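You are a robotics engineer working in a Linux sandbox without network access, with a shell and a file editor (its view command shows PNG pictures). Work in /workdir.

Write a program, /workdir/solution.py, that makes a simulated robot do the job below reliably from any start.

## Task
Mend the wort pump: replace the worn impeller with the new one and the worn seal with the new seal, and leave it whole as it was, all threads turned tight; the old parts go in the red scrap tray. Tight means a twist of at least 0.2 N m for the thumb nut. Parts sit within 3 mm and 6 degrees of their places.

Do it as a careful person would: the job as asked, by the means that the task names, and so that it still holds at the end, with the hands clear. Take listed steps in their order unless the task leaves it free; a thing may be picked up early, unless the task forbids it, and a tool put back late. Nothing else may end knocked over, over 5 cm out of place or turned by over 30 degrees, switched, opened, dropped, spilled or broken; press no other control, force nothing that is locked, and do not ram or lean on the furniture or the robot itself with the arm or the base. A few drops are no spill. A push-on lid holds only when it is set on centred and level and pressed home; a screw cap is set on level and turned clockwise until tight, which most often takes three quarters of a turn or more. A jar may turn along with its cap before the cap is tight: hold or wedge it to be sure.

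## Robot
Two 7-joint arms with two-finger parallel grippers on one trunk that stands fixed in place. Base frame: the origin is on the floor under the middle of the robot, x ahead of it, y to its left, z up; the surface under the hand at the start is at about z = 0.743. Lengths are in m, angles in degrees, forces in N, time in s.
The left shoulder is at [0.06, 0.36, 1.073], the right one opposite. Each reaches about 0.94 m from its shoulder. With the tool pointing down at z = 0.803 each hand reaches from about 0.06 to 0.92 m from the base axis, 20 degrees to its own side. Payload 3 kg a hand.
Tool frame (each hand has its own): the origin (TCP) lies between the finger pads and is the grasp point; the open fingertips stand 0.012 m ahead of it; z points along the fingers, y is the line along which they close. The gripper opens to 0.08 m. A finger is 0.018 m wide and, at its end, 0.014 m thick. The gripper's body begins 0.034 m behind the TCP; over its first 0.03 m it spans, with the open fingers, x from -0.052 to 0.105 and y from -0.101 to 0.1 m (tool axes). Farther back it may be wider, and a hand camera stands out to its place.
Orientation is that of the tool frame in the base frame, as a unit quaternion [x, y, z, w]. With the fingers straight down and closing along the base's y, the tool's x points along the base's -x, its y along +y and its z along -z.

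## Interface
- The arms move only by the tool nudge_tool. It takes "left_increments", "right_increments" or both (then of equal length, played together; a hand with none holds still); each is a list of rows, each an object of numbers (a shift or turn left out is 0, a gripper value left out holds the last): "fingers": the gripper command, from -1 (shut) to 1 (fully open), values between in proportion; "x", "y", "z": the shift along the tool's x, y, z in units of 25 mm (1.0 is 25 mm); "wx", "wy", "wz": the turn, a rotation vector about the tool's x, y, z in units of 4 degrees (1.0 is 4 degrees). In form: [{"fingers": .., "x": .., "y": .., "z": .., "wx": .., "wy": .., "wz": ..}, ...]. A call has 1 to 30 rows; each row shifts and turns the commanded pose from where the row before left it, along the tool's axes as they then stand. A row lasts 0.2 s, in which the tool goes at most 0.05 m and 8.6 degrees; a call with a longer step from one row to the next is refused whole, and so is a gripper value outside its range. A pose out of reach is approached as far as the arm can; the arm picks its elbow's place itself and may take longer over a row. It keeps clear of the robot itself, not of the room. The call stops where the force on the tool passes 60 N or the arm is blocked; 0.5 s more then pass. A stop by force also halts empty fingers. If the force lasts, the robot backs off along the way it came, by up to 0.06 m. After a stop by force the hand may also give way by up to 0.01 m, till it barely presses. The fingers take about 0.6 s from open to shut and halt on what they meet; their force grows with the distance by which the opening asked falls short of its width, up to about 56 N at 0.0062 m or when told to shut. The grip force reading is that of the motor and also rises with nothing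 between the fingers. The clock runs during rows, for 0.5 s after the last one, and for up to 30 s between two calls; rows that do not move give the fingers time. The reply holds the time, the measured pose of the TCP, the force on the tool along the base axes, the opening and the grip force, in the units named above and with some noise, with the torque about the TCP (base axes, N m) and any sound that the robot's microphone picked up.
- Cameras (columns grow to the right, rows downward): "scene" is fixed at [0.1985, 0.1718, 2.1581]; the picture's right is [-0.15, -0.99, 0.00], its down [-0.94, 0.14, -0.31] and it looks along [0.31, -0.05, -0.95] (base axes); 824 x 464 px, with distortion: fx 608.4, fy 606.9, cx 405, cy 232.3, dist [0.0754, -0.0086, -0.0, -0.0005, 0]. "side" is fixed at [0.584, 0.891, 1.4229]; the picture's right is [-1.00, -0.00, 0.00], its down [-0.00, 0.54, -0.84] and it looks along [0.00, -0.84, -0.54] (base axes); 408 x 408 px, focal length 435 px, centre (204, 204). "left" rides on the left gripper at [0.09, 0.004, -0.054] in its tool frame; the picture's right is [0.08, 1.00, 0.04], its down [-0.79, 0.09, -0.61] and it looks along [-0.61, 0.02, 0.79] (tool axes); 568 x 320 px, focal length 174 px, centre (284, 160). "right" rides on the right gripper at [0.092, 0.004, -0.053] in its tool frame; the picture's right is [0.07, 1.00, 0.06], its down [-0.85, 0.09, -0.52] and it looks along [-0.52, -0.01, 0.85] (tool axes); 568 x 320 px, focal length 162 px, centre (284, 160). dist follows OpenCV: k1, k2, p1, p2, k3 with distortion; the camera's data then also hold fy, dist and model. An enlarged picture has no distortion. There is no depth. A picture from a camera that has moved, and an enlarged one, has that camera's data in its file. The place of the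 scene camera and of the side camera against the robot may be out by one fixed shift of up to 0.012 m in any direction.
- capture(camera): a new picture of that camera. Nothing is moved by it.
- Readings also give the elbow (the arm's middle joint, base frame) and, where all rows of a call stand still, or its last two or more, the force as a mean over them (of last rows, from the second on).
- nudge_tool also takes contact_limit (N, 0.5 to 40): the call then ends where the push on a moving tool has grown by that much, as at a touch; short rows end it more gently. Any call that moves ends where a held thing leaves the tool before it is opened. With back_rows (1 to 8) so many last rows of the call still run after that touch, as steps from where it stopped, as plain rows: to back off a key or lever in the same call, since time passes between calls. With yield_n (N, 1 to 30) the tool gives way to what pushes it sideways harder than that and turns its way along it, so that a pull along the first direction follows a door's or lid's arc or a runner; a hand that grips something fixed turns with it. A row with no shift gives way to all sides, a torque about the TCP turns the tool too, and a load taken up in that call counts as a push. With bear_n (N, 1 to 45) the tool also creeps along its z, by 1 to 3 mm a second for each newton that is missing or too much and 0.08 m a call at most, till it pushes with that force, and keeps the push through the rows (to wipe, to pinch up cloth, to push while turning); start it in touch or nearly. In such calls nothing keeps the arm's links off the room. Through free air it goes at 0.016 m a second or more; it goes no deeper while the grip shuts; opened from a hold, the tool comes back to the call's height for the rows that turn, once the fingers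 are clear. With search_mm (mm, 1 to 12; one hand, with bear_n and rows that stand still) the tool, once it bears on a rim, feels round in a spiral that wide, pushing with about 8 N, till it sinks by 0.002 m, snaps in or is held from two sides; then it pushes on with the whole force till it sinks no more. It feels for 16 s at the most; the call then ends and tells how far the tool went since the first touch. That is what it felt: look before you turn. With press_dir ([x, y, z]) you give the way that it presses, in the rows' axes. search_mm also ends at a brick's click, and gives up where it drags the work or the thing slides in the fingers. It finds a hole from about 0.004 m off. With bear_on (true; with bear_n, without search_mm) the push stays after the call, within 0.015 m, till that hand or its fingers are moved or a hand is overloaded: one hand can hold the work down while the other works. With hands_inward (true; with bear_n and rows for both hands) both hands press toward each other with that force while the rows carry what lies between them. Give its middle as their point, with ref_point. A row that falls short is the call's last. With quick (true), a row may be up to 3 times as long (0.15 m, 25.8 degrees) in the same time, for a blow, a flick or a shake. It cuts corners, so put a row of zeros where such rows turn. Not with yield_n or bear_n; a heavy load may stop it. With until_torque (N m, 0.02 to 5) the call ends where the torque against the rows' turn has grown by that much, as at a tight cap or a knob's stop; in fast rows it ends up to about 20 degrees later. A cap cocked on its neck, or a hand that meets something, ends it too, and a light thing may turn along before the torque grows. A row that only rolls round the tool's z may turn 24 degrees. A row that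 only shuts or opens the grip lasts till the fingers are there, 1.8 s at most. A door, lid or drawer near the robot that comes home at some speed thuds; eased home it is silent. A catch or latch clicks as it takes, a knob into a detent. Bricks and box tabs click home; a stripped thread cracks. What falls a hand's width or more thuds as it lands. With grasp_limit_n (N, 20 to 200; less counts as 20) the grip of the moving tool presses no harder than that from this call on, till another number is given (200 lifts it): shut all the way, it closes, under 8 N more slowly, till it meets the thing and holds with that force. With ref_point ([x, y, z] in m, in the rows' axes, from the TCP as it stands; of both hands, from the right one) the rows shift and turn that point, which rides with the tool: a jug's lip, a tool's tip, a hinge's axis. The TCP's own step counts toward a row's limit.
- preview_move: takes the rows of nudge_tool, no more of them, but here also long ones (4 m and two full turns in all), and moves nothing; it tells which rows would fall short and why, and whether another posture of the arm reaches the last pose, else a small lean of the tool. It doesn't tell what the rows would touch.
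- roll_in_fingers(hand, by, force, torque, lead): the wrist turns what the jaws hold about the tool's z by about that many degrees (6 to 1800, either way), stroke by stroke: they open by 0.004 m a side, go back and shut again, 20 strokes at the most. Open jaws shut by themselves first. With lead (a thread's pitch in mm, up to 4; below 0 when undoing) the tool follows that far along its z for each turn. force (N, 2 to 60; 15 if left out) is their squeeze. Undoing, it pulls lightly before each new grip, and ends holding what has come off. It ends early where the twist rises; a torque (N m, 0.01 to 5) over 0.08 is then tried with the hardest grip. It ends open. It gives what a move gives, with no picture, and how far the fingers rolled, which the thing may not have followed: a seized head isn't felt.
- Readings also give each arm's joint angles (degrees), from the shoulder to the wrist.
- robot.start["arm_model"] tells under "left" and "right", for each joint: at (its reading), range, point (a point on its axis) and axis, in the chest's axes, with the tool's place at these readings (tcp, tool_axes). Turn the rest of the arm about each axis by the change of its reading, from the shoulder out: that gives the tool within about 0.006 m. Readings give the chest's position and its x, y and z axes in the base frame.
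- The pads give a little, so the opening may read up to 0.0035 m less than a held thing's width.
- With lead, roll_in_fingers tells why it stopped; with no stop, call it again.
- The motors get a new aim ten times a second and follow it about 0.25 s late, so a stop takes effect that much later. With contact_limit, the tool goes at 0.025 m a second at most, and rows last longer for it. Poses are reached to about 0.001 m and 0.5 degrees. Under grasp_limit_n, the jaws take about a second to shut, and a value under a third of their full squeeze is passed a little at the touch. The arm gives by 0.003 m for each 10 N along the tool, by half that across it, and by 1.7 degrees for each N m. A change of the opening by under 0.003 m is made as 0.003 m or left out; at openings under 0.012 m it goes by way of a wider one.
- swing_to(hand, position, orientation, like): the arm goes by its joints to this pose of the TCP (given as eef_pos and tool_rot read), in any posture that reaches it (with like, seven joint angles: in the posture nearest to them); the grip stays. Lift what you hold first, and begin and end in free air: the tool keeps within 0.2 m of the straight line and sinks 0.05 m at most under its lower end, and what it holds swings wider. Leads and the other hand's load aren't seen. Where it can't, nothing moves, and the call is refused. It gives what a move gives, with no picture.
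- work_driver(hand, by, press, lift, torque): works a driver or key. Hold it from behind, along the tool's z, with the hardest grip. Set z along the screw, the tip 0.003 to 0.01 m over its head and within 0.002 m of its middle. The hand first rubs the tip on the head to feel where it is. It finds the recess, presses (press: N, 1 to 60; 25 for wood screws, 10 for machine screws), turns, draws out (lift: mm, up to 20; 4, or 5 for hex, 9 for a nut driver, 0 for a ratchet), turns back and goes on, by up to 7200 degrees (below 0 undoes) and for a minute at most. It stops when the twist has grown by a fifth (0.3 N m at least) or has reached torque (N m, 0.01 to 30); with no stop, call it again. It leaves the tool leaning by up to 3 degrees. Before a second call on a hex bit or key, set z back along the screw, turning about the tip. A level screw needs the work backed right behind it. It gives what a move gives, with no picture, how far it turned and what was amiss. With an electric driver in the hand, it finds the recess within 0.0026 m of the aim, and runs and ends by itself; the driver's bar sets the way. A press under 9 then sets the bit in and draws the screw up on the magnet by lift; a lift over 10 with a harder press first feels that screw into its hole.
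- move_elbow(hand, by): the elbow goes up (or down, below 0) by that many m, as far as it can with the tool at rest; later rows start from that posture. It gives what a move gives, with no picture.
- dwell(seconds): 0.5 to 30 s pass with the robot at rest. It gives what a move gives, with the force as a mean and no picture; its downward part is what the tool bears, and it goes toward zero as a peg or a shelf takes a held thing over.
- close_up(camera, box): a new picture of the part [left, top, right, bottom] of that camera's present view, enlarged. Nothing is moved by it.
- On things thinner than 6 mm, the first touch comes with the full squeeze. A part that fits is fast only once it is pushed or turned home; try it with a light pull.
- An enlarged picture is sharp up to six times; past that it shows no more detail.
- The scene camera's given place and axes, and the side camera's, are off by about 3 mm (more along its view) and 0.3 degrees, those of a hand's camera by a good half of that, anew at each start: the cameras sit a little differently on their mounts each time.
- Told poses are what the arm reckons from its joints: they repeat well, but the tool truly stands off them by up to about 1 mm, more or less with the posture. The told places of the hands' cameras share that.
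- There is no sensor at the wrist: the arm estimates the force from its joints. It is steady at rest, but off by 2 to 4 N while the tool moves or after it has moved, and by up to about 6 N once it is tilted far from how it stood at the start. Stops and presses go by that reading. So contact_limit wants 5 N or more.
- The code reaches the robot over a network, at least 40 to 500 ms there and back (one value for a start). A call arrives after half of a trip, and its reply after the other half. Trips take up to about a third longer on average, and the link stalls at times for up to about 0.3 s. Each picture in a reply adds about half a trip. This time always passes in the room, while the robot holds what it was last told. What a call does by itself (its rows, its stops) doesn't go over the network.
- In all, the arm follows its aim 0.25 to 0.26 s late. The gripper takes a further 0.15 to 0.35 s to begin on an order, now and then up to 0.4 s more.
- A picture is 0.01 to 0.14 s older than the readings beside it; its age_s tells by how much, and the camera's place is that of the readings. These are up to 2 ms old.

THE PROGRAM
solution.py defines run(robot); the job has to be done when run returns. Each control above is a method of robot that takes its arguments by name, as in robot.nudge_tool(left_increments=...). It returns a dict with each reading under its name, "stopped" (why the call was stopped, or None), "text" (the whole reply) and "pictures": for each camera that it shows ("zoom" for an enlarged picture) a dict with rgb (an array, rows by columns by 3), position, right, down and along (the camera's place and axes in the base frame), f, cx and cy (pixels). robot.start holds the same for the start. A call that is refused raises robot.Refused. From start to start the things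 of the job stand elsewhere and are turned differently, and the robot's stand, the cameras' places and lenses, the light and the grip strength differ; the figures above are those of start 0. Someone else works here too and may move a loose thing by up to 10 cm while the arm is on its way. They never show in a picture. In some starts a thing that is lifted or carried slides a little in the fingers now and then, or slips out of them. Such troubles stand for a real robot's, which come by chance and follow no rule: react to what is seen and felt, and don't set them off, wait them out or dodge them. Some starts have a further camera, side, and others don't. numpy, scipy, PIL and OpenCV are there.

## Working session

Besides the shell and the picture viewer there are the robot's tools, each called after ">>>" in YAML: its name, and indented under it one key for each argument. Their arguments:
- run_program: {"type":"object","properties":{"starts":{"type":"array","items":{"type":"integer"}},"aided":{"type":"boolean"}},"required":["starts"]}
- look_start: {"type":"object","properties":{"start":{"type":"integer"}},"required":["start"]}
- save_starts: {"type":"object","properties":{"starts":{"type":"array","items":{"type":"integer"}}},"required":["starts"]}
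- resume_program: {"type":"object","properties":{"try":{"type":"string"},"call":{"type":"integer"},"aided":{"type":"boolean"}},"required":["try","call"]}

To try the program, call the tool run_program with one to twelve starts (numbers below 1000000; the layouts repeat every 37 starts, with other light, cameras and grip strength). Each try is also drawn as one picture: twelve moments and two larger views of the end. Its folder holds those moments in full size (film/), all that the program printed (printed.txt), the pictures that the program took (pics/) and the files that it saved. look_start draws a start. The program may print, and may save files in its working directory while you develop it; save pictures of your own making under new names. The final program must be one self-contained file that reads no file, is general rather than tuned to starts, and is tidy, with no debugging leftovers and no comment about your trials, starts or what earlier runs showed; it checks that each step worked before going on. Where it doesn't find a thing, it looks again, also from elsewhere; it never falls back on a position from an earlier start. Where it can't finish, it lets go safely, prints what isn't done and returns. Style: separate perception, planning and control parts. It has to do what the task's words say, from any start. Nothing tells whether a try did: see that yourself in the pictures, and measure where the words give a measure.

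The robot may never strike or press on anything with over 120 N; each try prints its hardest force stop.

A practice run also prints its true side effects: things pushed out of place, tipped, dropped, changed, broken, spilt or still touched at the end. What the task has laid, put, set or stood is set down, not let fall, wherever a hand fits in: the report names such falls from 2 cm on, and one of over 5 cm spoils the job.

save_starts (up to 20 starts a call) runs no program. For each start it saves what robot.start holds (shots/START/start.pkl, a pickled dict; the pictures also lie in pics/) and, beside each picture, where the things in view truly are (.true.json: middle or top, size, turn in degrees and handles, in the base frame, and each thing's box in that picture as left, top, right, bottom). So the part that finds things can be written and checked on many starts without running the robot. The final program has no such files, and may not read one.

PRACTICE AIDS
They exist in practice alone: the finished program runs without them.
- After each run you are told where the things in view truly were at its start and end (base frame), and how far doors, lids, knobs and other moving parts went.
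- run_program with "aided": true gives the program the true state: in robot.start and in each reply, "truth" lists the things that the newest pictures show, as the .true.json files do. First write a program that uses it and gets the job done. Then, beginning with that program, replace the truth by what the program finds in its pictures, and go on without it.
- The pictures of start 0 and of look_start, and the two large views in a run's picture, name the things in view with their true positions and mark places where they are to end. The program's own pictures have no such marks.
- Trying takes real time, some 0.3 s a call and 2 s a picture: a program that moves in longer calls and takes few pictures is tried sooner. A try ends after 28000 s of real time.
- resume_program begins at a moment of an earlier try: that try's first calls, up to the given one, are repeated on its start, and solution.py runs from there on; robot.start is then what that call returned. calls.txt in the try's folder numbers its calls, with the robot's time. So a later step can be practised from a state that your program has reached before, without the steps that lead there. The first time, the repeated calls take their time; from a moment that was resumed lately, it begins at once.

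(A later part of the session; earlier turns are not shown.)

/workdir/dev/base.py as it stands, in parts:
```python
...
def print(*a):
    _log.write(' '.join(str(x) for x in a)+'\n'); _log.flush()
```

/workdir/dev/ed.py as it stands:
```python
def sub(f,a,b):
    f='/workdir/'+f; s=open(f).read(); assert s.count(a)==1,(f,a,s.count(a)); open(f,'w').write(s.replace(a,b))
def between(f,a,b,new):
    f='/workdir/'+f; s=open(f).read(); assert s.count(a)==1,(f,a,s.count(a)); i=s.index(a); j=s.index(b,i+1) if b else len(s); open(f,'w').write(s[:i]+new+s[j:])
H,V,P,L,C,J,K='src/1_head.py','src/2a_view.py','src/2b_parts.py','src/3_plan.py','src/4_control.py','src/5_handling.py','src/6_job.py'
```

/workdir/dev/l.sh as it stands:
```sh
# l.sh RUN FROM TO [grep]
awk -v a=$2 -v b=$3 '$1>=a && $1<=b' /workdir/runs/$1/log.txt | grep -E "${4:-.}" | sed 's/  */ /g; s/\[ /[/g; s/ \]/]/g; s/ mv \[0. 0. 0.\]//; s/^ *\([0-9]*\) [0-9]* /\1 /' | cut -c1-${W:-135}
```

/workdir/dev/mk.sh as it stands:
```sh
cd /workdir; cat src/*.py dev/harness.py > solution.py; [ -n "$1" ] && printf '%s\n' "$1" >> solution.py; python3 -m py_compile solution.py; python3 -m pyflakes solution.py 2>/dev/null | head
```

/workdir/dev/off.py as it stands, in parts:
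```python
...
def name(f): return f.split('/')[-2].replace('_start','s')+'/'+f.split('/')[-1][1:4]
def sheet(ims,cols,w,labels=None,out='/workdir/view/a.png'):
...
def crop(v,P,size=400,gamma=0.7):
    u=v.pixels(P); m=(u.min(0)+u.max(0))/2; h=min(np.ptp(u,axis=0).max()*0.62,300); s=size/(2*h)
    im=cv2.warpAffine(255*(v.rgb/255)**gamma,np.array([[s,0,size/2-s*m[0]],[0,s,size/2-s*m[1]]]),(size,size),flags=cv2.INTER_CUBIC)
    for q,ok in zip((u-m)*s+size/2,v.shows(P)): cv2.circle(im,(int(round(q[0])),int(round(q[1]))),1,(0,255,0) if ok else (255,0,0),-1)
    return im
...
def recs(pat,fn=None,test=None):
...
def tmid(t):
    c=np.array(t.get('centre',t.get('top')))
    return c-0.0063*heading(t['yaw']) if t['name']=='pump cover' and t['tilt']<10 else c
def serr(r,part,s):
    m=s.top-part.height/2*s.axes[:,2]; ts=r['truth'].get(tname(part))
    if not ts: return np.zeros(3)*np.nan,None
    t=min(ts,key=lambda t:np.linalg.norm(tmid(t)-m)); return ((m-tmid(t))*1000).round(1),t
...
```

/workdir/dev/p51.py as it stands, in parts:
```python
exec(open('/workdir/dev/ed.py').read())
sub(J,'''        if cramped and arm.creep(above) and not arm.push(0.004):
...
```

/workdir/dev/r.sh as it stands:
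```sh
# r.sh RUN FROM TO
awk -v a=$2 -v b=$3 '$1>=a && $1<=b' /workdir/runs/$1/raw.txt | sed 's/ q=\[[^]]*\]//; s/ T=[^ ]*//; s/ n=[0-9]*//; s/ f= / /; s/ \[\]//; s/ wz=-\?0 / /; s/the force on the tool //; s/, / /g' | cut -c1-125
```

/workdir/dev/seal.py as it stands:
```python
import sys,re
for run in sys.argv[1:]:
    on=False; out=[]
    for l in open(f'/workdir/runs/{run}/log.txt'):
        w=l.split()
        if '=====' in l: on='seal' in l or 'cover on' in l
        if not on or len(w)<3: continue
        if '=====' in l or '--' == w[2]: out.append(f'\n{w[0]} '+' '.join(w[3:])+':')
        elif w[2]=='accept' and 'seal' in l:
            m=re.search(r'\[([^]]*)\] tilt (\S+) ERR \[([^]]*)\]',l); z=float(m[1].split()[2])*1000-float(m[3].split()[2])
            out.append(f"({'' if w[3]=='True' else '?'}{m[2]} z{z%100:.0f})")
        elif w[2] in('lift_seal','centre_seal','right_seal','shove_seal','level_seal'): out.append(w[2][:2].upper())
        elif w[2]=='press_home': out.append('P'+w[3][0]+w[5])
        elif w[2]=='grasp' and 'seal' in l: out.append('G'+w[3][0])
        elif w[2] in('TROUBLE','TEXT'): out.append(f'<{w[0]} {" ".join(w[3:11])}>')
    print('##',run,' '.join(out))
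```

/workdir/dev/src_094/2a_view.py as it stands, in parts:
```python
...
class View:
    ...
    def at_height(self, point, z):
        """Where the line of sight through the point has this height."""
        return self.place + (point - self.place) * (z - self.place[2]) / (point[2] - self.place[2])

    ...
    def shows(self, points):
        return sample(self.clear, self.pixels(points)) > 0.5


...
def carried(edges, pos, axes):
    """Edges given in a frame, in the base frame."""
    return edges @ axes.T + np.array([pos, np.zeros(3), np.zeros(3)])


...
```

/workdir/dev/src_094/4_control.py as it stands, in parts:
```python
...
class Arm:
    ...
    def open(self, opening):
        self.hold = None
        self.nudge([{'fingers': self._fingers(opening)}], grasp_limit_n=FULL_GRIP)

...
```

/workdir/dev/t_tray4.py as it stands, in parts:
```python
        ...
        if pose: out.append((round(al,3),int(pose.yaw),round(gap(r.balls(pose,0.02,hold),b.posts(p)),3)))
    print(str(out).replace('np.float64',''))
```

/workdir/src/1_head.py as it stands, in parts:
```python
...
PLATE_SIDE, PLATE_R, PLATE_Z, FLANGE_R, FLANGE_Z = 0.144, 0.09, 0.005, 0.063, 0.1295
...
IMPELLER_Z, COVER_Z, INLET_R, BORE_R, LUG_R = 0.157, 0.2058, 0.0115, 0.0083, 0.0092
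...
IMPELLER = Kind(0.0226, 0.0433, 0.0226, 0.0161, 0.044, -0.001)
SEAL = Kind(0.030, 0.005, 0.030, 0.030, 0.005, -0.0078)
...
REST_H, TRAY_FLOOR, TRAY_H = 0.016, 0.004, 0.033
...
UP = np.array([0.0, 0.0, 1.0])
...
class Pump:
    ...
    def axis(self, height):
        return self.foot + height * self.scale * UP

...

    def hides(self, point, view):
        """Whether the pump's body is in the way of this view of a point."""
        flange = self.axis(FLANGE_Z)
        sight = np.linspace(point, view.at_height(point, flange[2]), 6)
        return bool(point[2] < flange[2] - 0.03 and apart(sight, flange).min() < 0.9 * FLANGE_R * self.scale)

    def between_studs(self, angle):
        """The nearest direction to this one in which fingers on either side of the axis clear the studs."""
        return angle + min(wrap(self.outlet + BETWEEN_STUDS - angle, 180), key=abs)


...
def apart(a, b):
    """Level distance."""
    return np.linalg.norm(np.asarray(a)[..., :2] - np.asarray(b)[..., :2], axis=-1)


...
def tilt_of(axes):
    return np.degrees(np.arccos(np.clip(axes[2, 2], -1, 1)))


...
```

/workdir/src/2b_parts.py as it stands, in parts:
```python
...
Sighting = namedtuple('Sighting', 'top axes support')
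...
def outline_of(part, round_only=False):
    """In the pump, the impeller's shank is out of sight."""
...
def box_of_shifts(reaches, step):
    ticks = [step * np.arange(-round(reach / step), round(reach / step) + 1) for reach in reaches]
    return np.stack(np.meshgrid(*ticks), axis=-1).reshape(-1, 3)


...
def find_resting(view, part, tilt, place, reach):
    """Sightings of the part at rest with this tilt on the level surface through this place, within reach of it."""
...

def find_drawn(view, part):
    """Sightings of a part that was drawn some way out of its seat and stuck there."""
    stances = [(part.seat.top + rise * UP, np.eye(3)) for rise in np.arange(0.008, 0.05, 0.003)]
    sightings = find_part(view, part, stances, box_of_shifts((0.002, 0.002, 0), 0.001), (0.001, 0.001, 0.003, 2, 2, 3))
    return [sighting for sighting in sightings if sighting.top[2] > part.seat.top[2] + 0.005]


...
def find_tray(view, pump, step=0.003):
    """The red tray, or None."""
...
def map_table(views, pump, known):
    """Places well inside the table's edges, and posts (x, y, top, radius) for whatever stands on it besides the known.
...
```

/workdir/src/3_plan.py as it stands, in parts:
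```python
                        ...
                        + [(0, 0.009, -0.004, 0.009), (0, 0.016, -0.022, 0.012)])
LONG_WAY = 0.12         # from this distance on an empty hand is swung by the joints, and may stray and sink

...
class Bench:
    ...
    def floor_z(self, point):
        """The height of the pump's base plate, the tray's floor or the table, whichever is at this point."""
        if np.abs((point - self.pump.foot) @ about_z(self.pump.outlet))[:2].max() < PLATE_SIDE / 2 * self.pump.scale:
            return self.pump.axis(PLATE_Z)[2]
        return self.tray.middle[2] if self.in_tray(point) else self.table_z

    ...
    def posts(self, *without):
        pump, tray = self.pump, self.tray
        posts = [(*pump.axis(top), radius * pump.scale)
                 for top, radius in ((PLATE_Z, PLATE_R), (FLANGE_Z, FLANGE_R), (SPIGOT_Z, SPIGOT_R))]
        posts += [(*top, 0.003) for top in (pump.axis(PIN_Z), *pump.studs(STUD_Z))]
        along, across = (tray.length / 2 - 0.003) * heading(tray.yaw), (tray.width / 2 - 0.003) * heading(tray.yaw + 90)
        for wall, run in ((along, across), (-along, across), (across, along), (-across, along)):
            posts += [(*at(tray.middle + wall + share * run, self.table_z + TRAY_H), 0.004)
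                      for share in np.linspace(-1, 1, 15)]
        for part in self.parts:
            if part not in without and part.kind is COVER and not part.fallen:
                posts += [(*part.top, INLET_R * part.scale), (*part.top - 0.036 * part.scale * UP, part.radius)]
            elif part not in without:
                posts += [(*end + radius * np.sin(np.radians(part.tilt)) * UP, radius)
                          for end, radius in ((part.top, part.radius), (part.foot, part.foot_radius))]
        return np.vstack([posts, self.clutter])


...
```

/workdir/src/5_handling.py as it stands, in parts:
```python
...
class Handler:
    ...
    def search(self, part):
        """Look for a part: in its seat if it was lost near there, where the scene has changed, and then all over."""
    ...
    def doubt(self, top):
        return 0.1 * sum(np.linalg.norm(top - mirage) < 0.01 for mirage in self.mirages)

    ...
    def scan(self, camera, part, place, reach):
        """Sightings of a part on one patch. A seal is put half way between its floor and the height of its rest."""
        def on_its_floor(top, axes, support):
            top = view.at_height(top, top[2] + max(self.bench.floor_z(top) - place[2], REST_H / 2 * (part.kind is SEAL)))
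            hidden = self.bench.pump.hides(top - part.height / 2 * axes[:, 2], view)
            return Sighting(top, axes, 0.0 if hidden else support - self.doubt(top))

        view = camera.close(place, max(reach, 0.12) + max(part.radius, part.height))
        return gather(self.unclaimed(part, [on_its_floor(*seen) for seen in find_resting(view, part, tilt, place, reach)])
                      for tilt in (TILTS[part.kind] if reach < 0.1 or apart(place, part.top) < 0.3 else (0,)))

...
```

```bash
cd /workdir; cat > dev/p52.py <<'E'
exec(open('/workdir/dev/ed.py').read())
sub(L,'''                posts += [(*part.top, INLET_R * part.scale), (*part.top - 0.036 * part.scale * UP, part.radius)]
''','''                posts += [(*part.top + part.axes @ top, radius) for *top, radius in COVER_POSTS * part.scale]
''')
sub(L,'''LONG_WAY = 0.12 ''','''# The standing cover as posts (x, y, top, radius), from the middle of its top: inlet, drum, lugs and outlet.
COVER_POSTS = np.array([(0, 0, 0, INLET_R), (0, 0, -0.035, 0.032), (0, 0, -0.055, FLANGE_R), (0.06, 0, -0.043, 0.013)])
LONG_WAY = 0.12 ''')
E
python3 dev/p52.py; cat > dev/t4.py <<'E'
exec(open('/workdir/dev/off.py').read())
seen={}
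for pat in ('08[25]_*','094_*'):
    for r in recs(pat,fn=('map_table',)): seen[r['run']]=r
for run,r in seen.items():
    spots,posts=map_table(*r['args']); s0,p0=r['out']; t=find_tray(r['args'][0][0],r['args'][1])
    print(r['id'],len(s0),len(spots),len(p0),len(posts),(posts[:,0]<0.45).sum(),t is not None,end=' | ')
E
python3 dev/t4.py; sh dev/mk.sh "RESUME=('094_start104',317,'scrap the worn impeller'); UNTIL='scrap the worn impeller'"
```

```text
082s62/31 2413 2366 556 553 0 True | 082s70/30 2662 2538 575 562 0 True | 082s74/30 2643 2618 713 719 0 True | 082s75/31 2647 2557 692 759 0 True | 082s76/31 2388 2347 761 761 0 True | 082s77/30 2559 2536 586 584 0 True | 082s78/32 2641 2548 323 328 0 True | 082s79/31 2691 2599 443 436 0 True | 082s80/30 2572 2529 612 611 0 True | 082s81/30 2335 2295 510 502 0 True | 082s82/31 2416 2331 605 597 0 True | 082s83/30 2584 2538 519 522 0 True | 085s62/31 2396 2364 556 553 0 True | 085s84/31 2665 2358 771 663 0 True | 085s85/30 2362 2333 653 650 0 True | 085s86/33 2583 2548 628 671 0 True | 085s87/30 2672 2651 676 665 3 True | 085s88/32 2533 2479 611 601 0 True | 085s89/30 2675 2597 545 532 0 True | 085s90/30 2726 2642 630 639 0 True | 085s91/30 2811 2480 620 491 0 True | 085s92/31 2589 2561 654 672 0 True | 085s93/31 2694 2631 518 523 0 True | 085s94/31 2800 2682 635 584 0 True | 094s100/30 2522 2487 758 768 0 True | 094s101/30 2779 2676 525 499 0 True | 094s102/30 2546 2483 692 675 0 True | 094s103/30 2957 2798 392 398 0 True | 094s104/30 2364 2297 501 499 0 True | 094s105/30 2817 2706 480 487 0 True | 094s106/30 2891 2660 615 565 0 True | 094s108/30 2888 2469 606 446 0 True | 094s95/30 2650 2607 675 670 0 True | 094s96/31 2589 2557 642 653 0 True | 094s97/31 2680 2609 552 568 0 True | 094s98/31 2571 2490 449 435 0 True | 
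```

>>> resume_program:
  try: "094_start104"
  call: 317
  aided: true

```text
start 104: the program ran to its end; ended at 782 s after 99 calls; force stops 0; side effects: none; picture: runs/095_start104/film.png
truly, at the start (base frame, m): new impeller middle [0.796, 0.492, 0.766], turned -165.0 degrees; new seal middle [0.655, 0.624, 0.764], turned -3.0 degrees; pump cover middle [0.679, 0.337, 0.906], turned -80.0 degrees; thumb nut middle [0.724, 0.33, 0.901], turned -80.0 degrees; thumb nut middle [0.67, 0.389, 0.901], turned -80.0 degrees; thumb nut middle [0.639, 0.315, 0.901], turned -80.0 degrees; scrap tray top [0.782, -0.033, 0.749], turned -95.0 degrees
truly, at the end (base frame, m): new impeller middle [0.796, 0.492, 0.766], turned -165.0 degrees; new seal middle [0.655, 0.624, 0.764], turned -3.0 degrees; pump cover middle [0.456, 0.629, 0.776], turned -80.0 degrees; thumb nut middle [0.499, 0.426, 0.765], turned -34.0 degrees; thumb nut middle [0.499, 0.259, 0.765], turned -51.0 degrees; thumb nut middle [0.621, 0.086, 0.765], turned 80.0 degrees; worn impeller middle [0.79, -0.043, 0.768], turned -20.0 degrees; worn seal middle [0.678, 0.342, 0.872], turned -80.0 degrees; scrap tray top [0.782, -0.033, 0.749], turned -95.0 degrees; red scrap tray middle [0.782, -0.033, 0.76], turned -95.0 degrees; leaflet middle [1.055, 0.282, 0.881], turned -79.0 degrees
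The pump is mended.
```

```bash
cd /workdir; W=170 sh dev/l.sh 094_start101 30 60 | head -12;  W=170 sh dev/l.sh 094_start101 380 530; W=170 sh dev/l.sh 094_start96 30 60 | head -4;  W=170 sh dev/l.sh 094_start96 310 520; grep -c . runs/094_start96/log.txt
```

```text
30 accept False new impeller [0.683 0.073 0.875] tilt 0/0 ERR [-175.1 114.9 115.6] dy -27.2 search 0.00
30 accept False new impeller [0.683 0.073 0.875] tilt 0/0 ERR [-175.1 114.9 115.6] dy -27.2 search 0.00
33 accept True new impeller [0.271 -0.027 0.754] tilt 68/0 ERR [-587.3 14.9 -4.7] dy -21.0 mv [-432.3 -103.5 -134.] search 0.87
33 accept False new seal [0.683 0.073 0.876] tilt 0/0 ERR [16.9 -246.1 119.1] search 0.00
33 accept False new seal [0.683 0.073 0.876] tilt 0/0 ERR [16.9 -246.1 119.1] search 0.00
38 accept True new seal [0.667 0.32 0.748] tilt 0/0 ERR [1.1 1.2 -9.4] mv [-15.8 247.3 -128.5] search 0.95
38 pump [0.6829 0.0729 0.7371] 1.016 -79.2 table err 0.1 fitter left clutter 526
38 nut 1 [0.673 0.124 0.91] tilt 0/0 ERR [0.2 -0.1 0.5]
38 nut 2 [0.733 0.06 0.909] tilt 0/0 ERR [0.4 0.1 1.]
38 nut 3 [0.641 0.043 0.91] tilt 0/0 ERR [0.6 0.6 1.]
38 cover [0.683 0.073 0.912] tilt 0/0 ERR [0.1 -0.3 0.4] dy -0.2
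38 worn impeller [0.683 0.073 0.875] tilt 0/0 ERR [-0.1 -0.1 -0.4] dy -0.2
383 accept False new impeller [0.271 -0.027 0.754] tilt 68/0 ERR [-587.3 14.9 -4.7] dy -21.0 confirm 0.00
398 accept False new impeller [0.271 -0.027 0.754] tilt 68/0 ERR [-587.3 14.9 -4.7] dy -21.0 search 0.00
413 accept True new impeller [0.656 0.048 0.765] tilt 82/0 ERR [-201.6 89.7 5.7] dy -14.2 mv [390.1 93.5 5.1] search 0.65
422 accept False new impeller [0.683 0.073 0.875] tilt 0/0 ERR [-175.2 114.9 115.6] dy -19.3 look_on_pump 0.00
436 accept False new impeller [0.656 0.048 0.765] tilt 82/0 ERR [-201.6 89.7 5.7] dy -14.2 search 0.00
445 accept True new impeller [0.625 0.113 0.764] tilt 81/0 ERR [-232.5 154.5 5.4] dy -10.6 mv [6.1 53.4 0.] search 0.69
451 accept False new impeller [0.683 0.073 0.875] tilt 0/0 ERR [-175.2 114.9 115.6] dy -19.3 look_on_pump 0.00
465 accept False new impeller [0.625 0.113 0.764] tilt 81/0 ERR [-232.5 154.5 5.4] dy -10.6 search 0.00
475 accept True new impeller [0.656 0.085 0.762] tilt 74/0 ERR [-201.6 127.3 2.5] dy 13.8 mv [-4.6 -46.7 0.] search 0.72
481 accept False new impeller [0.683 0.073 0.875] tilt 0/0 ERR [-175.2 114.9 115.6] dy -19.3 look_on_pump 0.00
496 accept False new impeller [0.656 0.085 0.762] tilt 74/0 ERR [-201.6 127.3 2.5] dy 13.8 search 0.00
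507 accept False new impeller [0.656 0.085 0.762] tilt 74/0 ERR [-201.6 127.3 2.5] dy 13.8 search 0.00
515 accept True new impeller [0.858 -0.042 0.759] tilt 0/0 ERR [0.4 -0.2 0.1] dy -0.7 mv [216.1 -111.8 13.4] search 0.98
518 accept True new impeller [0.858 -0.042 0.759] tilt 0/0 ERR [0.3 0.4 0.1] dy -0.9 mv [-0.1 0.5 0.] confirm 0.74
522 gauge r y30 l26 w45.1 new impeller [0.858 -0.042 0.759] tilt 0/0 ERR [0.4 0.1 0.1] dy -0.9 sup 0.51
522 grasp True r y30 l26 w45.1 new impeller [0.858 -0.042 0.759] tilt 0/0 ERR [0.4 0.1 0.1] dy -0.9 
526 gauge r y30 l26 w45.1 new impeller [0.455 -0.101 0.819] tilt 0/0 ERR [0.6 0.4 0.7] dy -0.9 sup 0.57
31 accept False new impeller [0.674 0.093 0.864] tilt 0/0 ERR [54.8 -203.5 107.1] dy -23.2 search 0.00
31 accept False new impeller [0.674 0.093 0.864] tilt 0/0 ERR [54.8 -203.5 107.1] dy -23.2 search 0.00
34 accept True new impeller [0.254 0.006 0.752] tilt 66/0 ERR [-364.7 -289.5 -4.6] dy 26.3 mv [-438. -87.1 -123.6] search 0.76
34 accept False new seal [0.674 0.093 0.865] tilt 0/0 ERR [-40.2 -122.5 109.4] search 0.00
311 accept True worn seal [0.63 -0.156 0.744] tilt 0/0 ERR [0. -1. 0.5] mv [-0.2 -0.4 0.] confirm 1.00
311 ===== fit the new impeller
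315 accept False new impeller [0.254 0.006 0.752] tilt 66/0 ERR [-364.7 -289.5 -4.6] dy 26.3 confirm 0.00
329 accept False new impeller [0.254 0.006 0.752] tilt 66/0 ERR [-364.7 -289.5 -4.6] dy 26.3 search 0.00
348 accept True new impeller [0.63 0.034 0.761] tilt 76/0 ERR [11.1 -262.3 3.6] dy -16.0 mv [414. 29.2 4.7] search 0.67
362 accept False new impeller [0.63 0.034 0.761] tilt 76/0 ERR [11.1 -262.3 3.6] dy -16.0 search 0.00
372 accept True new impeller [0.652 0.064 0.761] tilt 78/0 ERR [33.2 -231.8 4.2] dy 26.9 mv [14.4 13.7 0.] search 0.72
378 accept False new impeller [0.674 0.093 0.864] tilt 0/0 ERR [54.9 -203.4 107.1] dy 27.3 look_on_pump 0.00
391 accept False new impeller [0.652 0.064 0.761] tilt 78/0 ERR [33.2 -231.8 4.2] dy 26.9 search 0.00
402 accept True new impeller [0.719 0.124 0.759] tilt 73/0 ERR [99.5 -171.9 2.3] dy 29.3 mv [60.2 57.3 0.] search 0.67
408 accept False new impeller [0.674 0.093 0.864] tilt 0/0 ERR [54.9 -203.4 107.1] dy 27.3 look_on_pump 0.00
421 accept False new impeller [0.719 0.124 0.759] tilt 73/0 ERR [99.5 -171.9 2.3] dy 29.3 search 0.00
432 accept True new impeller [0.691 0.111 0.762] tilt 81/0 ERR [71.5 -185.4 5.1] dy 27.7 mv [-52.3 -2.8 0.] search 0.66
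438 accept False new impeller [0.674 0.093 0.864] tilt 0/0 ERR [54.9 -203.4 107.1] dy 27.3 look_on_pump 0.00
452 accept False new impeller [0.691 0.111 0.762] tilt 81/0 ERR [71.5 -185.4 5.1] dy 27.7 search 0.00
462 accept True new impeller [0.693 0.111 0.761] tilt 78/0 ERR [73.8 -185.5 4.3] dy 9.0 mv [19.2 -12.1 -0.] search 0.66
468 accept False new impeller [0.674 0.093 0.864] tilt 0/0 ERR [54.9 -203.4 107.1] dy 27.3 look_on_pump 0.00
481 accept False new impeller [0.693 0.111 0.761] tilt 78/0 ERR [73.8 -185.5 4.3] dy 9.0 search 0.00
492 accept False new impeller [0.693 0.111 0.761] tilt 78/0 ERR [73.8 -185.5 4.3] dy 9.0 search 0.00
499 accept True new impeller [0.619 0.296 0.757] tilt 0/0 ERR [0.5 -0.4 0.5] dy -0.7 mv [-71.8 204.9 12.4] search 0.98
502 accept True new impeller [0.62 0.296 0.757] tilt 0/0 ERR [0.7 -0.2 0.5] dy -0.6 mv [0.3 0.2 0.] confirm 0.89
506 gauge l y-12 l0 w41.0 new impeller [0.62 0.295 0.757] tilt 0/0 ERR [-0.5 -0.1 0.5] dy -0.6 sup 0.68
506 grasp True l y-12 l0 w41.0 new impeller [0.62 0.295 0.757] tilt 0/0 ERR [-0.5 -0.1 0.5] dy -0.6 
509 gauge l y-44 l0 w41.0 new impeller [0.674 0.092 0.934] tilt 0/0 ERR [-0.8 -0.1 -0.] dy -0.3 sup 0.63
513 enter l y-44 l0 w41.0 new impeller [0.674 0.092 0.864] tilt 1/0 ERR [0.1 0.4 0.5] dy -0.9 
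162
```

```bash
cd /workdir; sh dev/r.sh 094_start98 668 680; grep -h "accept.*new impeller.*search" runs/0[789]*/log.txt | awk '$1<80' | sed 's/  */ /g' | awk '{print $1, $NF}' | sort -k2 -n | head -20 | tr '\n' ';'
```

```text
668 l dz=0.0 f=-1.0 [30] p=[0.8051 0.0583 0.9258] F=[0.2 0.5 0.3] w=0.024 ny=-55 
669 l dz=0.3 wz=124 p=[0.8052 0.0588 0.9256] F=[1.4 2.3 -1.0] w=0.024 ny=180 
670 l dz=0.0 f=-0.19 [200] p=[0.8053 0.0578 0.926] F=[0.8 1.4 0.3] w=0.032 ny=180 
671 l dz=-4.8 p=[0.8054 0.0583 0.931] F=[-0.7 1.7 0.0] w=0.032 ny=180 
672 l dz=0.0 wz=-124 p=[0.8053 0.0587 0.9304] F=[-0.9 1.1 0.1] w=0.032 ny=180 
673 l dz=5.1 p=[0.8054 0.0586 0.9259] F=[0.0 0.1 0.3] w=0.032 ny=180 
674 l dz=0.0 f=-1.0 [30] p=[0.8054 0.0587 0.9256] F=[-0.2 0.2 0.3] w=0.0237 ny=180 
675 l dz=0.3 wz=124 p=[0.8054 0.0586 0.9252] F=[1.7 2.8 1.3] w=0.0237 ny=55 
676 l dz=0.0 f=-0.19 [200] p=[0.8056 0.0576 0.9257] F=[1.4 0.8 0.0] w=0.0317 ny=55  passed its limit at 60 N (the readings
677 l dz=-4.8 p=[0.8054 0.0578 0.9317] F=[-0.1 0.0 -0.6] w=0.0317 ny=55 
678 l dz=0.0 wz=-124 p=[0.8054 0.0581 0.9317] F=[0.1 1.5 0.4] w=0.0317 ny=55 
679 l dz=6.9 p=[0.8056 0.0584 0.9243] F=[1.7 0.3 -0.2] w=0.0317 ny=55 
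680 l dz=0.0 f=-1.0 [30] p=[0.8054 0.0586 0.9245] F=[1.8 1.2 0.0] w=0.024 ny=55 
30 0.00;30 0.00;30 0.00;30 0.00;30 0.00;30 0.00;30 0.00;30 0.00;30 0.00;30 0.00;30 0.00;30 0.00;30 0.00;30 0.00;30 0.00;30 0.00;30 0.00;30 0.00;30 0.00;30 0.00;
```

```bash
cd /workdir; cat > dev/t5.py <<'E'
exec(open('/workdir/dev/off.py').read())
ims=[];labs=[];T=[];F=[]
for pat in ('07[345]_*','08[25]_*','094_*'):
  for r in recs(pat,fn=('find_resting',),test=lambda r:r['args'][4]>0.03 and r['out'] and r['out'][0][1][2]>0.62):
    v,part,tilt,place,reach=r['args']; s=r['out'][0]; e,t=serr(r,part,s)
    ok=np.linalg.norm(e[:2])<15
    if part.kind is IMPELLER and not ok:
        for n in ('new impeller','worn impeller'):
            if n in r['truth'] and apart(tmid(r['truth'][n][0]),s.top)<0.07: ok=None
    if ok is None: continue
    (T if ok else F).append((r['id'],part.name,tilt,round(tilt_of(s.axes)),round(s.support,2),v.cam))
    if not ok and len(ims)<60 and (not F[:-1] or F[-2][0].split('/')[0]!=r['id'].split('/')[0] or s.support>0.7):
        ims.append(crop(v,np.vstack([carried(outline_of(part)((v.place-s.top)@s.axes),s.top,s.axes)[:,0],s.top+box_of_shifts((0.035,0.035,0),0.035)[[0,8,2,6]]]),200)); labs.append(f"{r['id']} {part.name[:8]} {tilt_of(s.axes):.0f} {s.support:.2f}")
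print(len(T),len(F))
print([t[1:] for t in T if t[2]==77.5])
sheet(ims,8,200,labs)
E
python3 dev/t5.py | sed 's/np.float64//g'
```

```text
314 154
[('nut 3', 77.5, 78, (0.96), 'scene'), ('nut 3', 77.5, 78, (0.85), 'scene'), ('worn impeller', 77.5, 78, (0.97), 'scene'), ('new impeller', 77.5, 78, (0.91), 'scene'), ('new impeller', 77.5, 78, (0.94), 'scene'), ('new impeller', 77.5, 78, (0.93), 'scene'), ('nut 2', 77.5, 78, (0.65), 'scene'), ('nut 2', 77.5, 78, (0.63), 'scene'), ('nut 2', 77.5, 78, (0.62), 'scene'), ('nut 2', 77.5, 78, (0.63), 'scene'), ('nut 2', 77.5, 78, (0.66), 'left'), ('nut 2', 77.5, 78, (0.62), 'scene'), ('nut 2', 77.5, 78, (0.95), 'left'), ('nut 2', 77.5, 78, (0.89), 'left'), ('nut 2', 77.5, 78, (0.62), 'scene'), ('nut 2', 77.5, 78, (0.91), 'right'), ('new impeller', 77.5, 78, (0.97), 'scene'), ('nut 2', 77.5, 77, (0.74), 'scene'), ('nut 2', 77.5, 78, (0.83), 'scene'), ('new impeller', 77.5, 65, (0.63), 'left'), ('new impeller', 77.5, 63, (0.66), 'left'), ('new impeller', 77.5, 75, (0.68), 'left'), ('new impeller', 77.5, 76, (0.63), 'left'), ('new impeller', 77.5, 64, (0.65), 'left'), ('new impeller', 77.5, 78, (0.92), 'scene'), ('nut 1', 77.5, 78, (0.78), 'scene'), ('new impeller', 77.5, 79, (0.92), 'scene'), ('nut 2', 77.5, 71, (0.73), 'scene'), ('new impeller', 77.5, 75, (1.0), 'scene'), ('nut 2', 77.5, 75, (0.98), 'scene'), ('nut 3', 77.5, 76, (0.95), 'scene'), ('nut 2', 77.5, 86, (0.92), 'scene'), ('nut 1', 77.5, 84, (0.9), 'scene'), ('nut 1', 77.5, 87, (0.64), 'scene'), ('nut 1', 77.5, 87, (0.64), 'scene'), ('nut 1', 77.5, 85, (0.65), 'scene'), ('nut 1', 77.5, 87, (0.64), 'scene'), ('nut 1', 77.5, 88, (0.64), 'scene'), ('nut 1', 77.5, 88, (0.64), 'scene'), ('nut 1', 77.5, 60, (0.89), 'right'), ('nut 1', 77.5, 77, (1.0), 'scene'), ('nut 3', 77.5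, 87, (0.8), 'scene'), ('nut 2', 77.5, 76, (0.9), 'scene'), ('worn impeller', 77.5, 75, (0.88), 'scene'), ('nut 1', 77.5, 77, (0.95), 'scene')]
```

View /workdir/view/a.png

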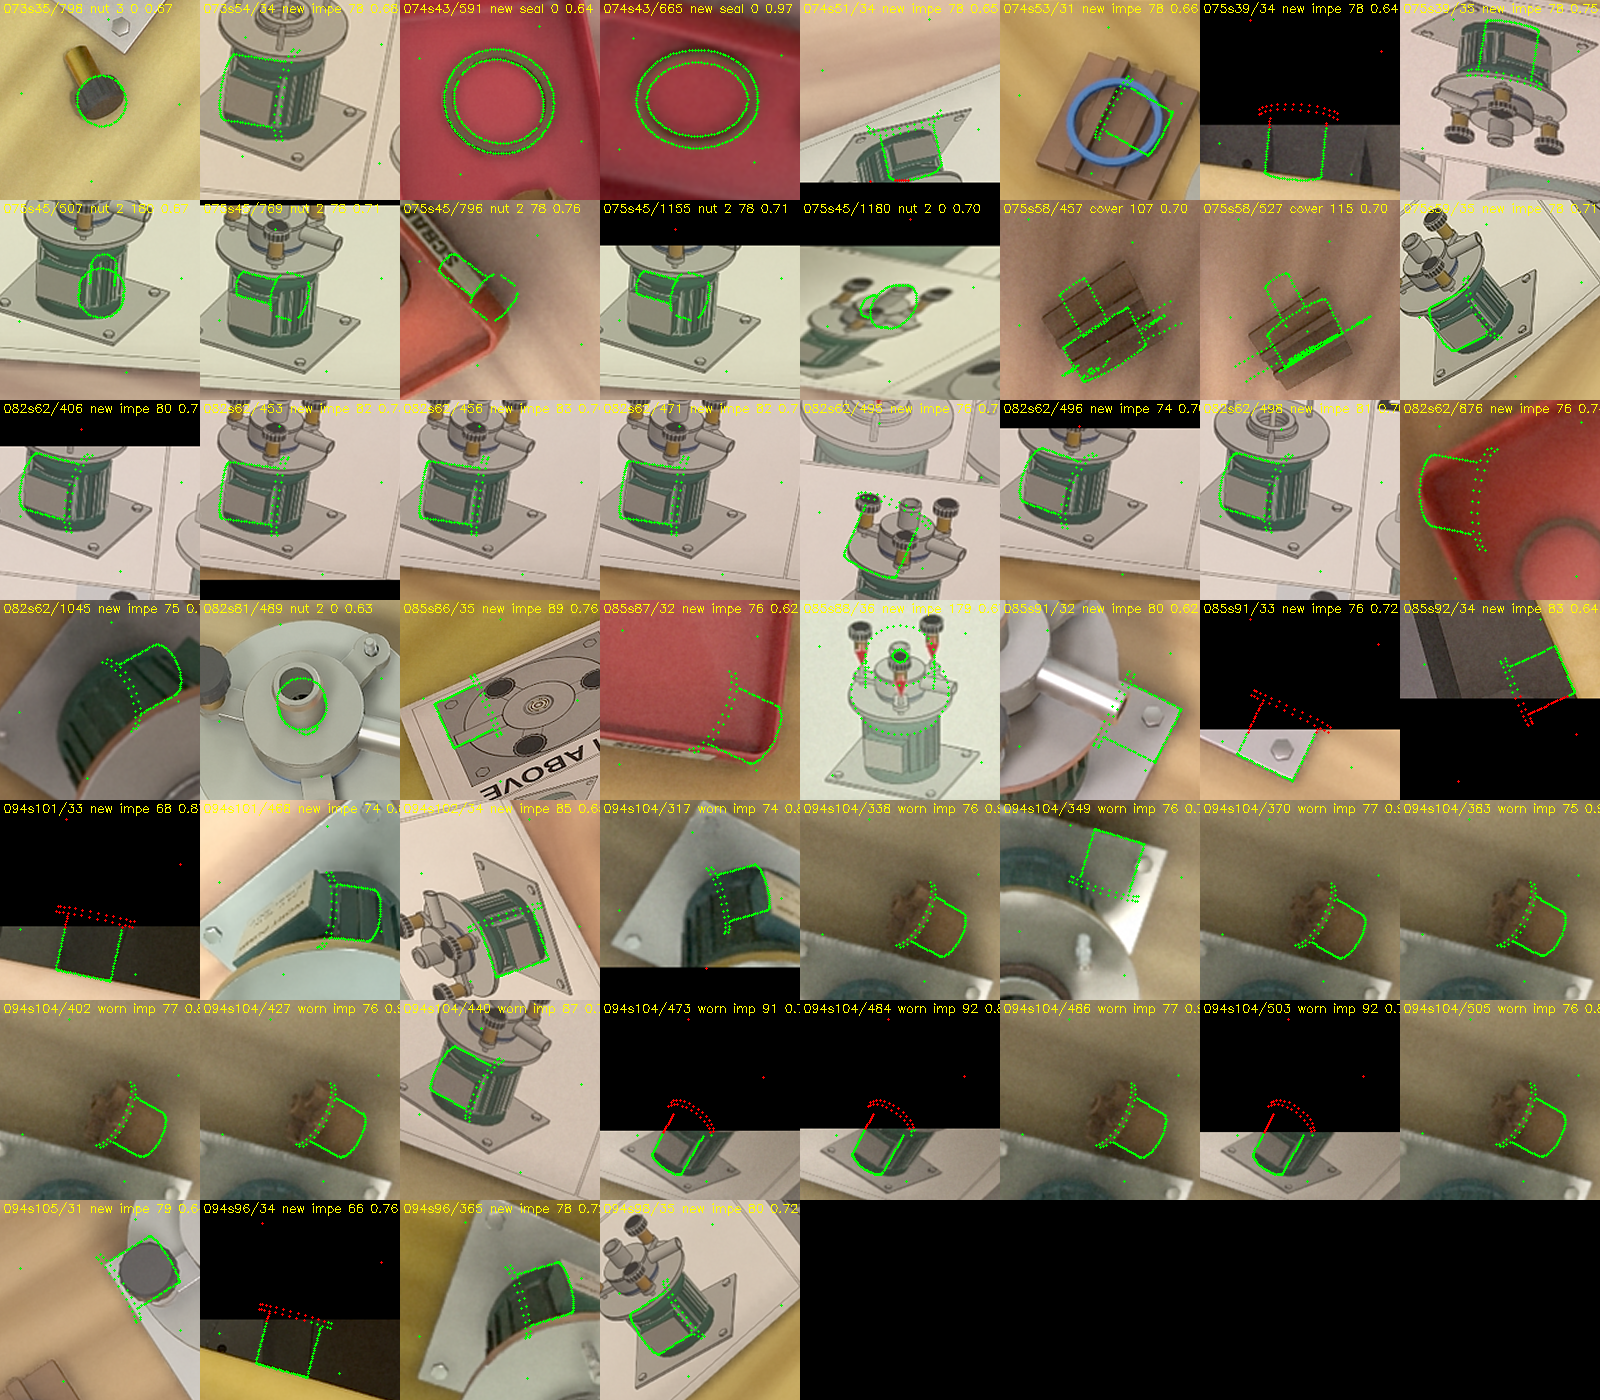

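```bash
cd /workdir; cat > dev/p53.py <<'E'
exec(open('/workdir/dev/ed.py').read())
between(H,"    def hides(self, point, view):","    def between_studs","")
sub(P,'''def find_drawn(view, part):''','''def credit(view, part, sighting, pump):
    """What a sighting's support is worth in a search.

    Nothing if the pump or the picture's edge would cut the part off; less for an impeller's side, which many things resemble.
    """
    top, axes, support = sighting
    ends, flange = np.array([top, top - part.height * axes[:, 2]]), pump.axis(FLANGE_Z)
    sight = np.linspace(ends.mean(axis=0), view.at_height(ends.mean(axis=0), flange[2]), 6)
    if not view.shows(ends).all() or top[2] < flange[2] - 0.03 and apart(sight, flange).min() < 0.9 * FLANGE_R * pump.scale:
        return 0.0
    return support - 0.12 * (part.kind is IMPELLER and 45 < tilt_of(axes) < 135)


def find_drawn(view, part):''')
sub(J,'''        def on_its_floor(top, axes, support):
            top = view.at_height(top, top[2] + max(self.bench.floor_z(top) - place[2], REST_H / 2 * (part.kind is SEAL)))
            hidden = self.bench.pump.hides(top - part.height / 2 * axes[:, 2], view)
            return Sighting(top, axes, 0.0 if hidden else support - self.doubt(top))
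''','''        def on_its_floor(seen):
            rise = max(self.bench.floor_z(seen.top) - place[2], REST_H / 2 * (part.kind is SEAL))
            top = view.at_height(seen.top, seen.top[2] + rise)
            return Sighting(top, seen.axes, credit(view, part, seen, self.bench.pump) - self.doubt(top))
''')
sub(J,"[on_its_floor(*seen) for seen in find_resting(view, part, tilt, place, reach)])","map(on_its_floor, find_resting(view, part, tilt, place, reach)))")
E
python3 dev/p53.py; sed -n 76,90p src/1_head.py; python3 dev/seal.py 094_start9[5-8] 094_start10[0-6] | cut -c1-200 | head -70; W=150 sh dev/l.sh 094_start97 380 740 | grep -v "wind_down\|feel_height" | head -60
```

```text
    def studs(self, height):
        return self.axis(height) + STUD_CIRCLE * self.scale * heading(self.outlet + STUD_ANGLES)

    def carries(self, part):
        return bool(apart(part.top, self.foot) < FLANGE_R * self.scale and part.top[2] > self.axis(FLANGE_Z)[2])

    def between_studs(self, angle):
        """The nearest direction to this one in which fingers on either side of the axis clear the studs."""
        return angle + min(wrap(self.outlet + BETWEEN_STUDS - angle, 180), key=abs)


class Part:
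    """A loose part as last known: the middle of its top, and its own axes, of which the last points up when it stands."""

381 gauge l y-70 l0 w3.7 new seal [0.72 0.058 0.921] tilt 3/1 ERR [0.6 -1.4 -0.3] mv [-0.2 -2. -1.2] sup 0.92
390 accept True new seal [0.72 0.06 0.882] tilt 16/16 ERR [-0.3 -0. 0.1] mv [-1.4 1. 3.3] look_on_pump 0.77
401 level_seal new seal [0.72 0.06 0.882] tilt 16/12 ERR [-0.3 1. 2.1] 
407 accept True new seal [0.72 0.059 0.88] tilt 11/12 ERR [0.5 -0.3 -0.5] mv [0.6 -2. -2.6] look_on_pump 0.67
418 level_seal new seal [0.72 0.059 0.88] tilt 11/9 ERR [0.5 -0.3 -0.5] 
424 accept True new seal [0.721 0.058 0.88] tilt 8/9 ERR [1.1 -0.6 -0.3] mv [0.7 -0.3 0.2] look_on_pump 0.75
435 level_seal new seal [0.721 0.058 0.88] tilt 8/7 ERR [1.1 -0.6 -2.3] 
441 accept True new seal [0.721 0.06 0.881] tilt 7/7 ERR [0.7 0.8 -0.7] mv [-0.4 1.4 1.7] look_on_pump 0.74
452 level_seal new seal [0.721 0.06 0.881] tilt 7/13 ERR [-1.3 0.8 0.3] 
458 accept True new seal [0.722 0.059 0.88] tilt 13/13 ERR [-0.5 0. -0.7] mv [1.6 -0.7 -1.] look_on_pump 0.75
469 level_seal new seal [0.722 0.059 0.88] tilt 13/15 ERR [-0.5 -2. -0.7] 
473 accept True new seal [0.721 0.061 0.881] tilt 16/15 ERR [-0.5 -0.3 -0.] mv [-0.3 2.3 0.6] look_on_pump 0.77
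484 level_seal new seal [0.721 0.061 0.881] tilt 16/6 ERR [1.5 1.7 -1.] 
489 accept True new seal [0.72 0.059 0.882] tilt 7/6 ERR [0.3 0.1 -0.4] mv [-1.2 -2.2 0.7] look_on_pump 0.77
500 level_seal new seal [0.72 0.059 0.882] tilt 7/2 ERR [0.3 -0.9 0.6] 
510 accept True new seal [0.72 0.06 0.88] tilt 2/2 ERR [0.3 0.2 -0.9] mv [-0.3 1.1 -1.4] look_on_pump 0.75
516 press_home True z -0.1 
523 press_home True z 0.1 
530 accept True new seal [0.72 0.059 0.875] tilt 1/0 ERR [-0. 0. -0.4] mv [-0.9 -0.5 -0.7] look_on_pump 0.60
530 ===== see that the impeller is still home
536 press_home True z 0.1 
536 ===== put the cover on
540 accept True cover [0.41 0.216 0.78] tilt 0/0 ERR [0.2 -0.8 0.3] dy 0.0 mv [0.3 0.3 0.] confirm 0.94
544 gauge l y-92 l0 w21.4 cover [0.41 0.215 0.78] tilt 0/0 ERR [-0.1 -1.1 0.3] dy 0.2 sup 0.93
544 grasp True l y-92 l0 w21.4 cover [0.41 0.215 0.78] tilt 0/0 ERR [-0.1 -1.1 0.3] dy 0.2 
547 gauge l y-92 l0 w21.4 cover [0.72 0.059 0.977] tilt 0/0 ERR [-0.2 -0.8 0.1] dy 0.2 sup 0.89
549 enter l y-92 l0 w21.4 cover [0.721 0.059 0.908] tilt 0/0 ERR [-0.3 -0.6 -0.2] dy 0.2 
558 accept True cover [0.721 0.06 0.908] tilt 0/0 ERR [0.3 -0.4 0.1] dy -0.3 mv [0.1 0.3 0.] look_on_pump 0.76
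558 ===== put nut 1 on
562 accept True nut 1 [0.53 0.019 0.769] tilt 0/0 ERR [0.9 -0.4 -0.3] mv [0.4 -1.3 0.] confirm 0.99
566 gauge l y-75 l0 w23.8 nut 1 [0.53 0.02 0.769] tilt 0/0 ERR [-0.4 1. -0.3] sup 0.97
566 grasp True l y-75 l0 w23.8 nut 1 [0.53 0.02 0.769] tilt 0/0 ERR [-0.4 1. -0.3] 
569 gauge l y75 l0 w23.8 nut 1 [0.722 0.107 0.969] tilt 0/0 ERR [-0.1 -0.8 0.4] sup 0.97
571 enter l y75 l0 w23.8 nut 1 [0.722 0.107 0.909] tilt 0/0 ERR [-0.2 -0.4 -0.2] 
610 ===== put nut 2 on
614 accept True nut 2 [0.559 0.17 0.769] tilt 0/0 ERR [0.1 -0.3 -0.3] mv [0.3 0.3 0.] confirm 1.00
618 gauge l y-65 l0 w23.5 nut 2 [0.559 0.169 0.769] tilt 0/0 ERR [0.8 -0.6 -0.3] sup 0.97
618 grasp True l y-65 l0 w23.5 nut 2 [0.559 0.169 0.769] tilt 0/0 ERR [0.8 -0.6 -0.3] 
621 gauge l y75 l0 w23.5 nut 2 [0.762 0.038 0.97] tilt 0/0 ERR [0.2 1.2 0.2] sup 0.97
623 enter l y75 l0 w23.5 nut 2 [0.763 0.039 0.909] tilt 0/0 ERR [0.7 1.4 -0.3] 
662 ===== put nut 3 on
666 accept True nut 3 [0.574 -0.072 0.769] tilt 0/0 ERR [0.3 -0.9 -0.3] mv [-0.6 -1.5 0.] confirm 1.00
670 gauge l y-90 l0 w23.1 nut 3 [0.575 -0.07 0.769] tilt 0/0 ERR [0.8 0.6 -0.3] sup 0.97
670 grasp True l y-90 l0 w23.1 nut 3 [0.575 -0.07 0.769] tilt 0/0 ERR [0.8 0.6 -0.3] 
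673 gauge l y70 l0 w23.1 nut 3 [0.678 0.04 0.969] tilt 0/0 ERR [-0.1 -0. 0.4] sup 0.93
676 enter l y70 l0 w23.1 nut 3 [0.677 0.04 0.911] tilt 0/0 ERR [0.1 -0.6 0.3] 
715 ===== tighten the nuts
735 feel_gaps [0.6 0.7 0.8] Traceback (most recent call last):
  File "/workdir/dev/seal.py", line 4, in <module>
    for l in open(f'/workdir/runs/{run}/log.txt'):
             ~~~~^^^^^^^^^^^^^^^^^^^^^^^^^^^^^^^^
FileNotFoundError: [Errno 2] No such file or directory: '/workdir/runs/094_start9[5-8]/log.txt'
```

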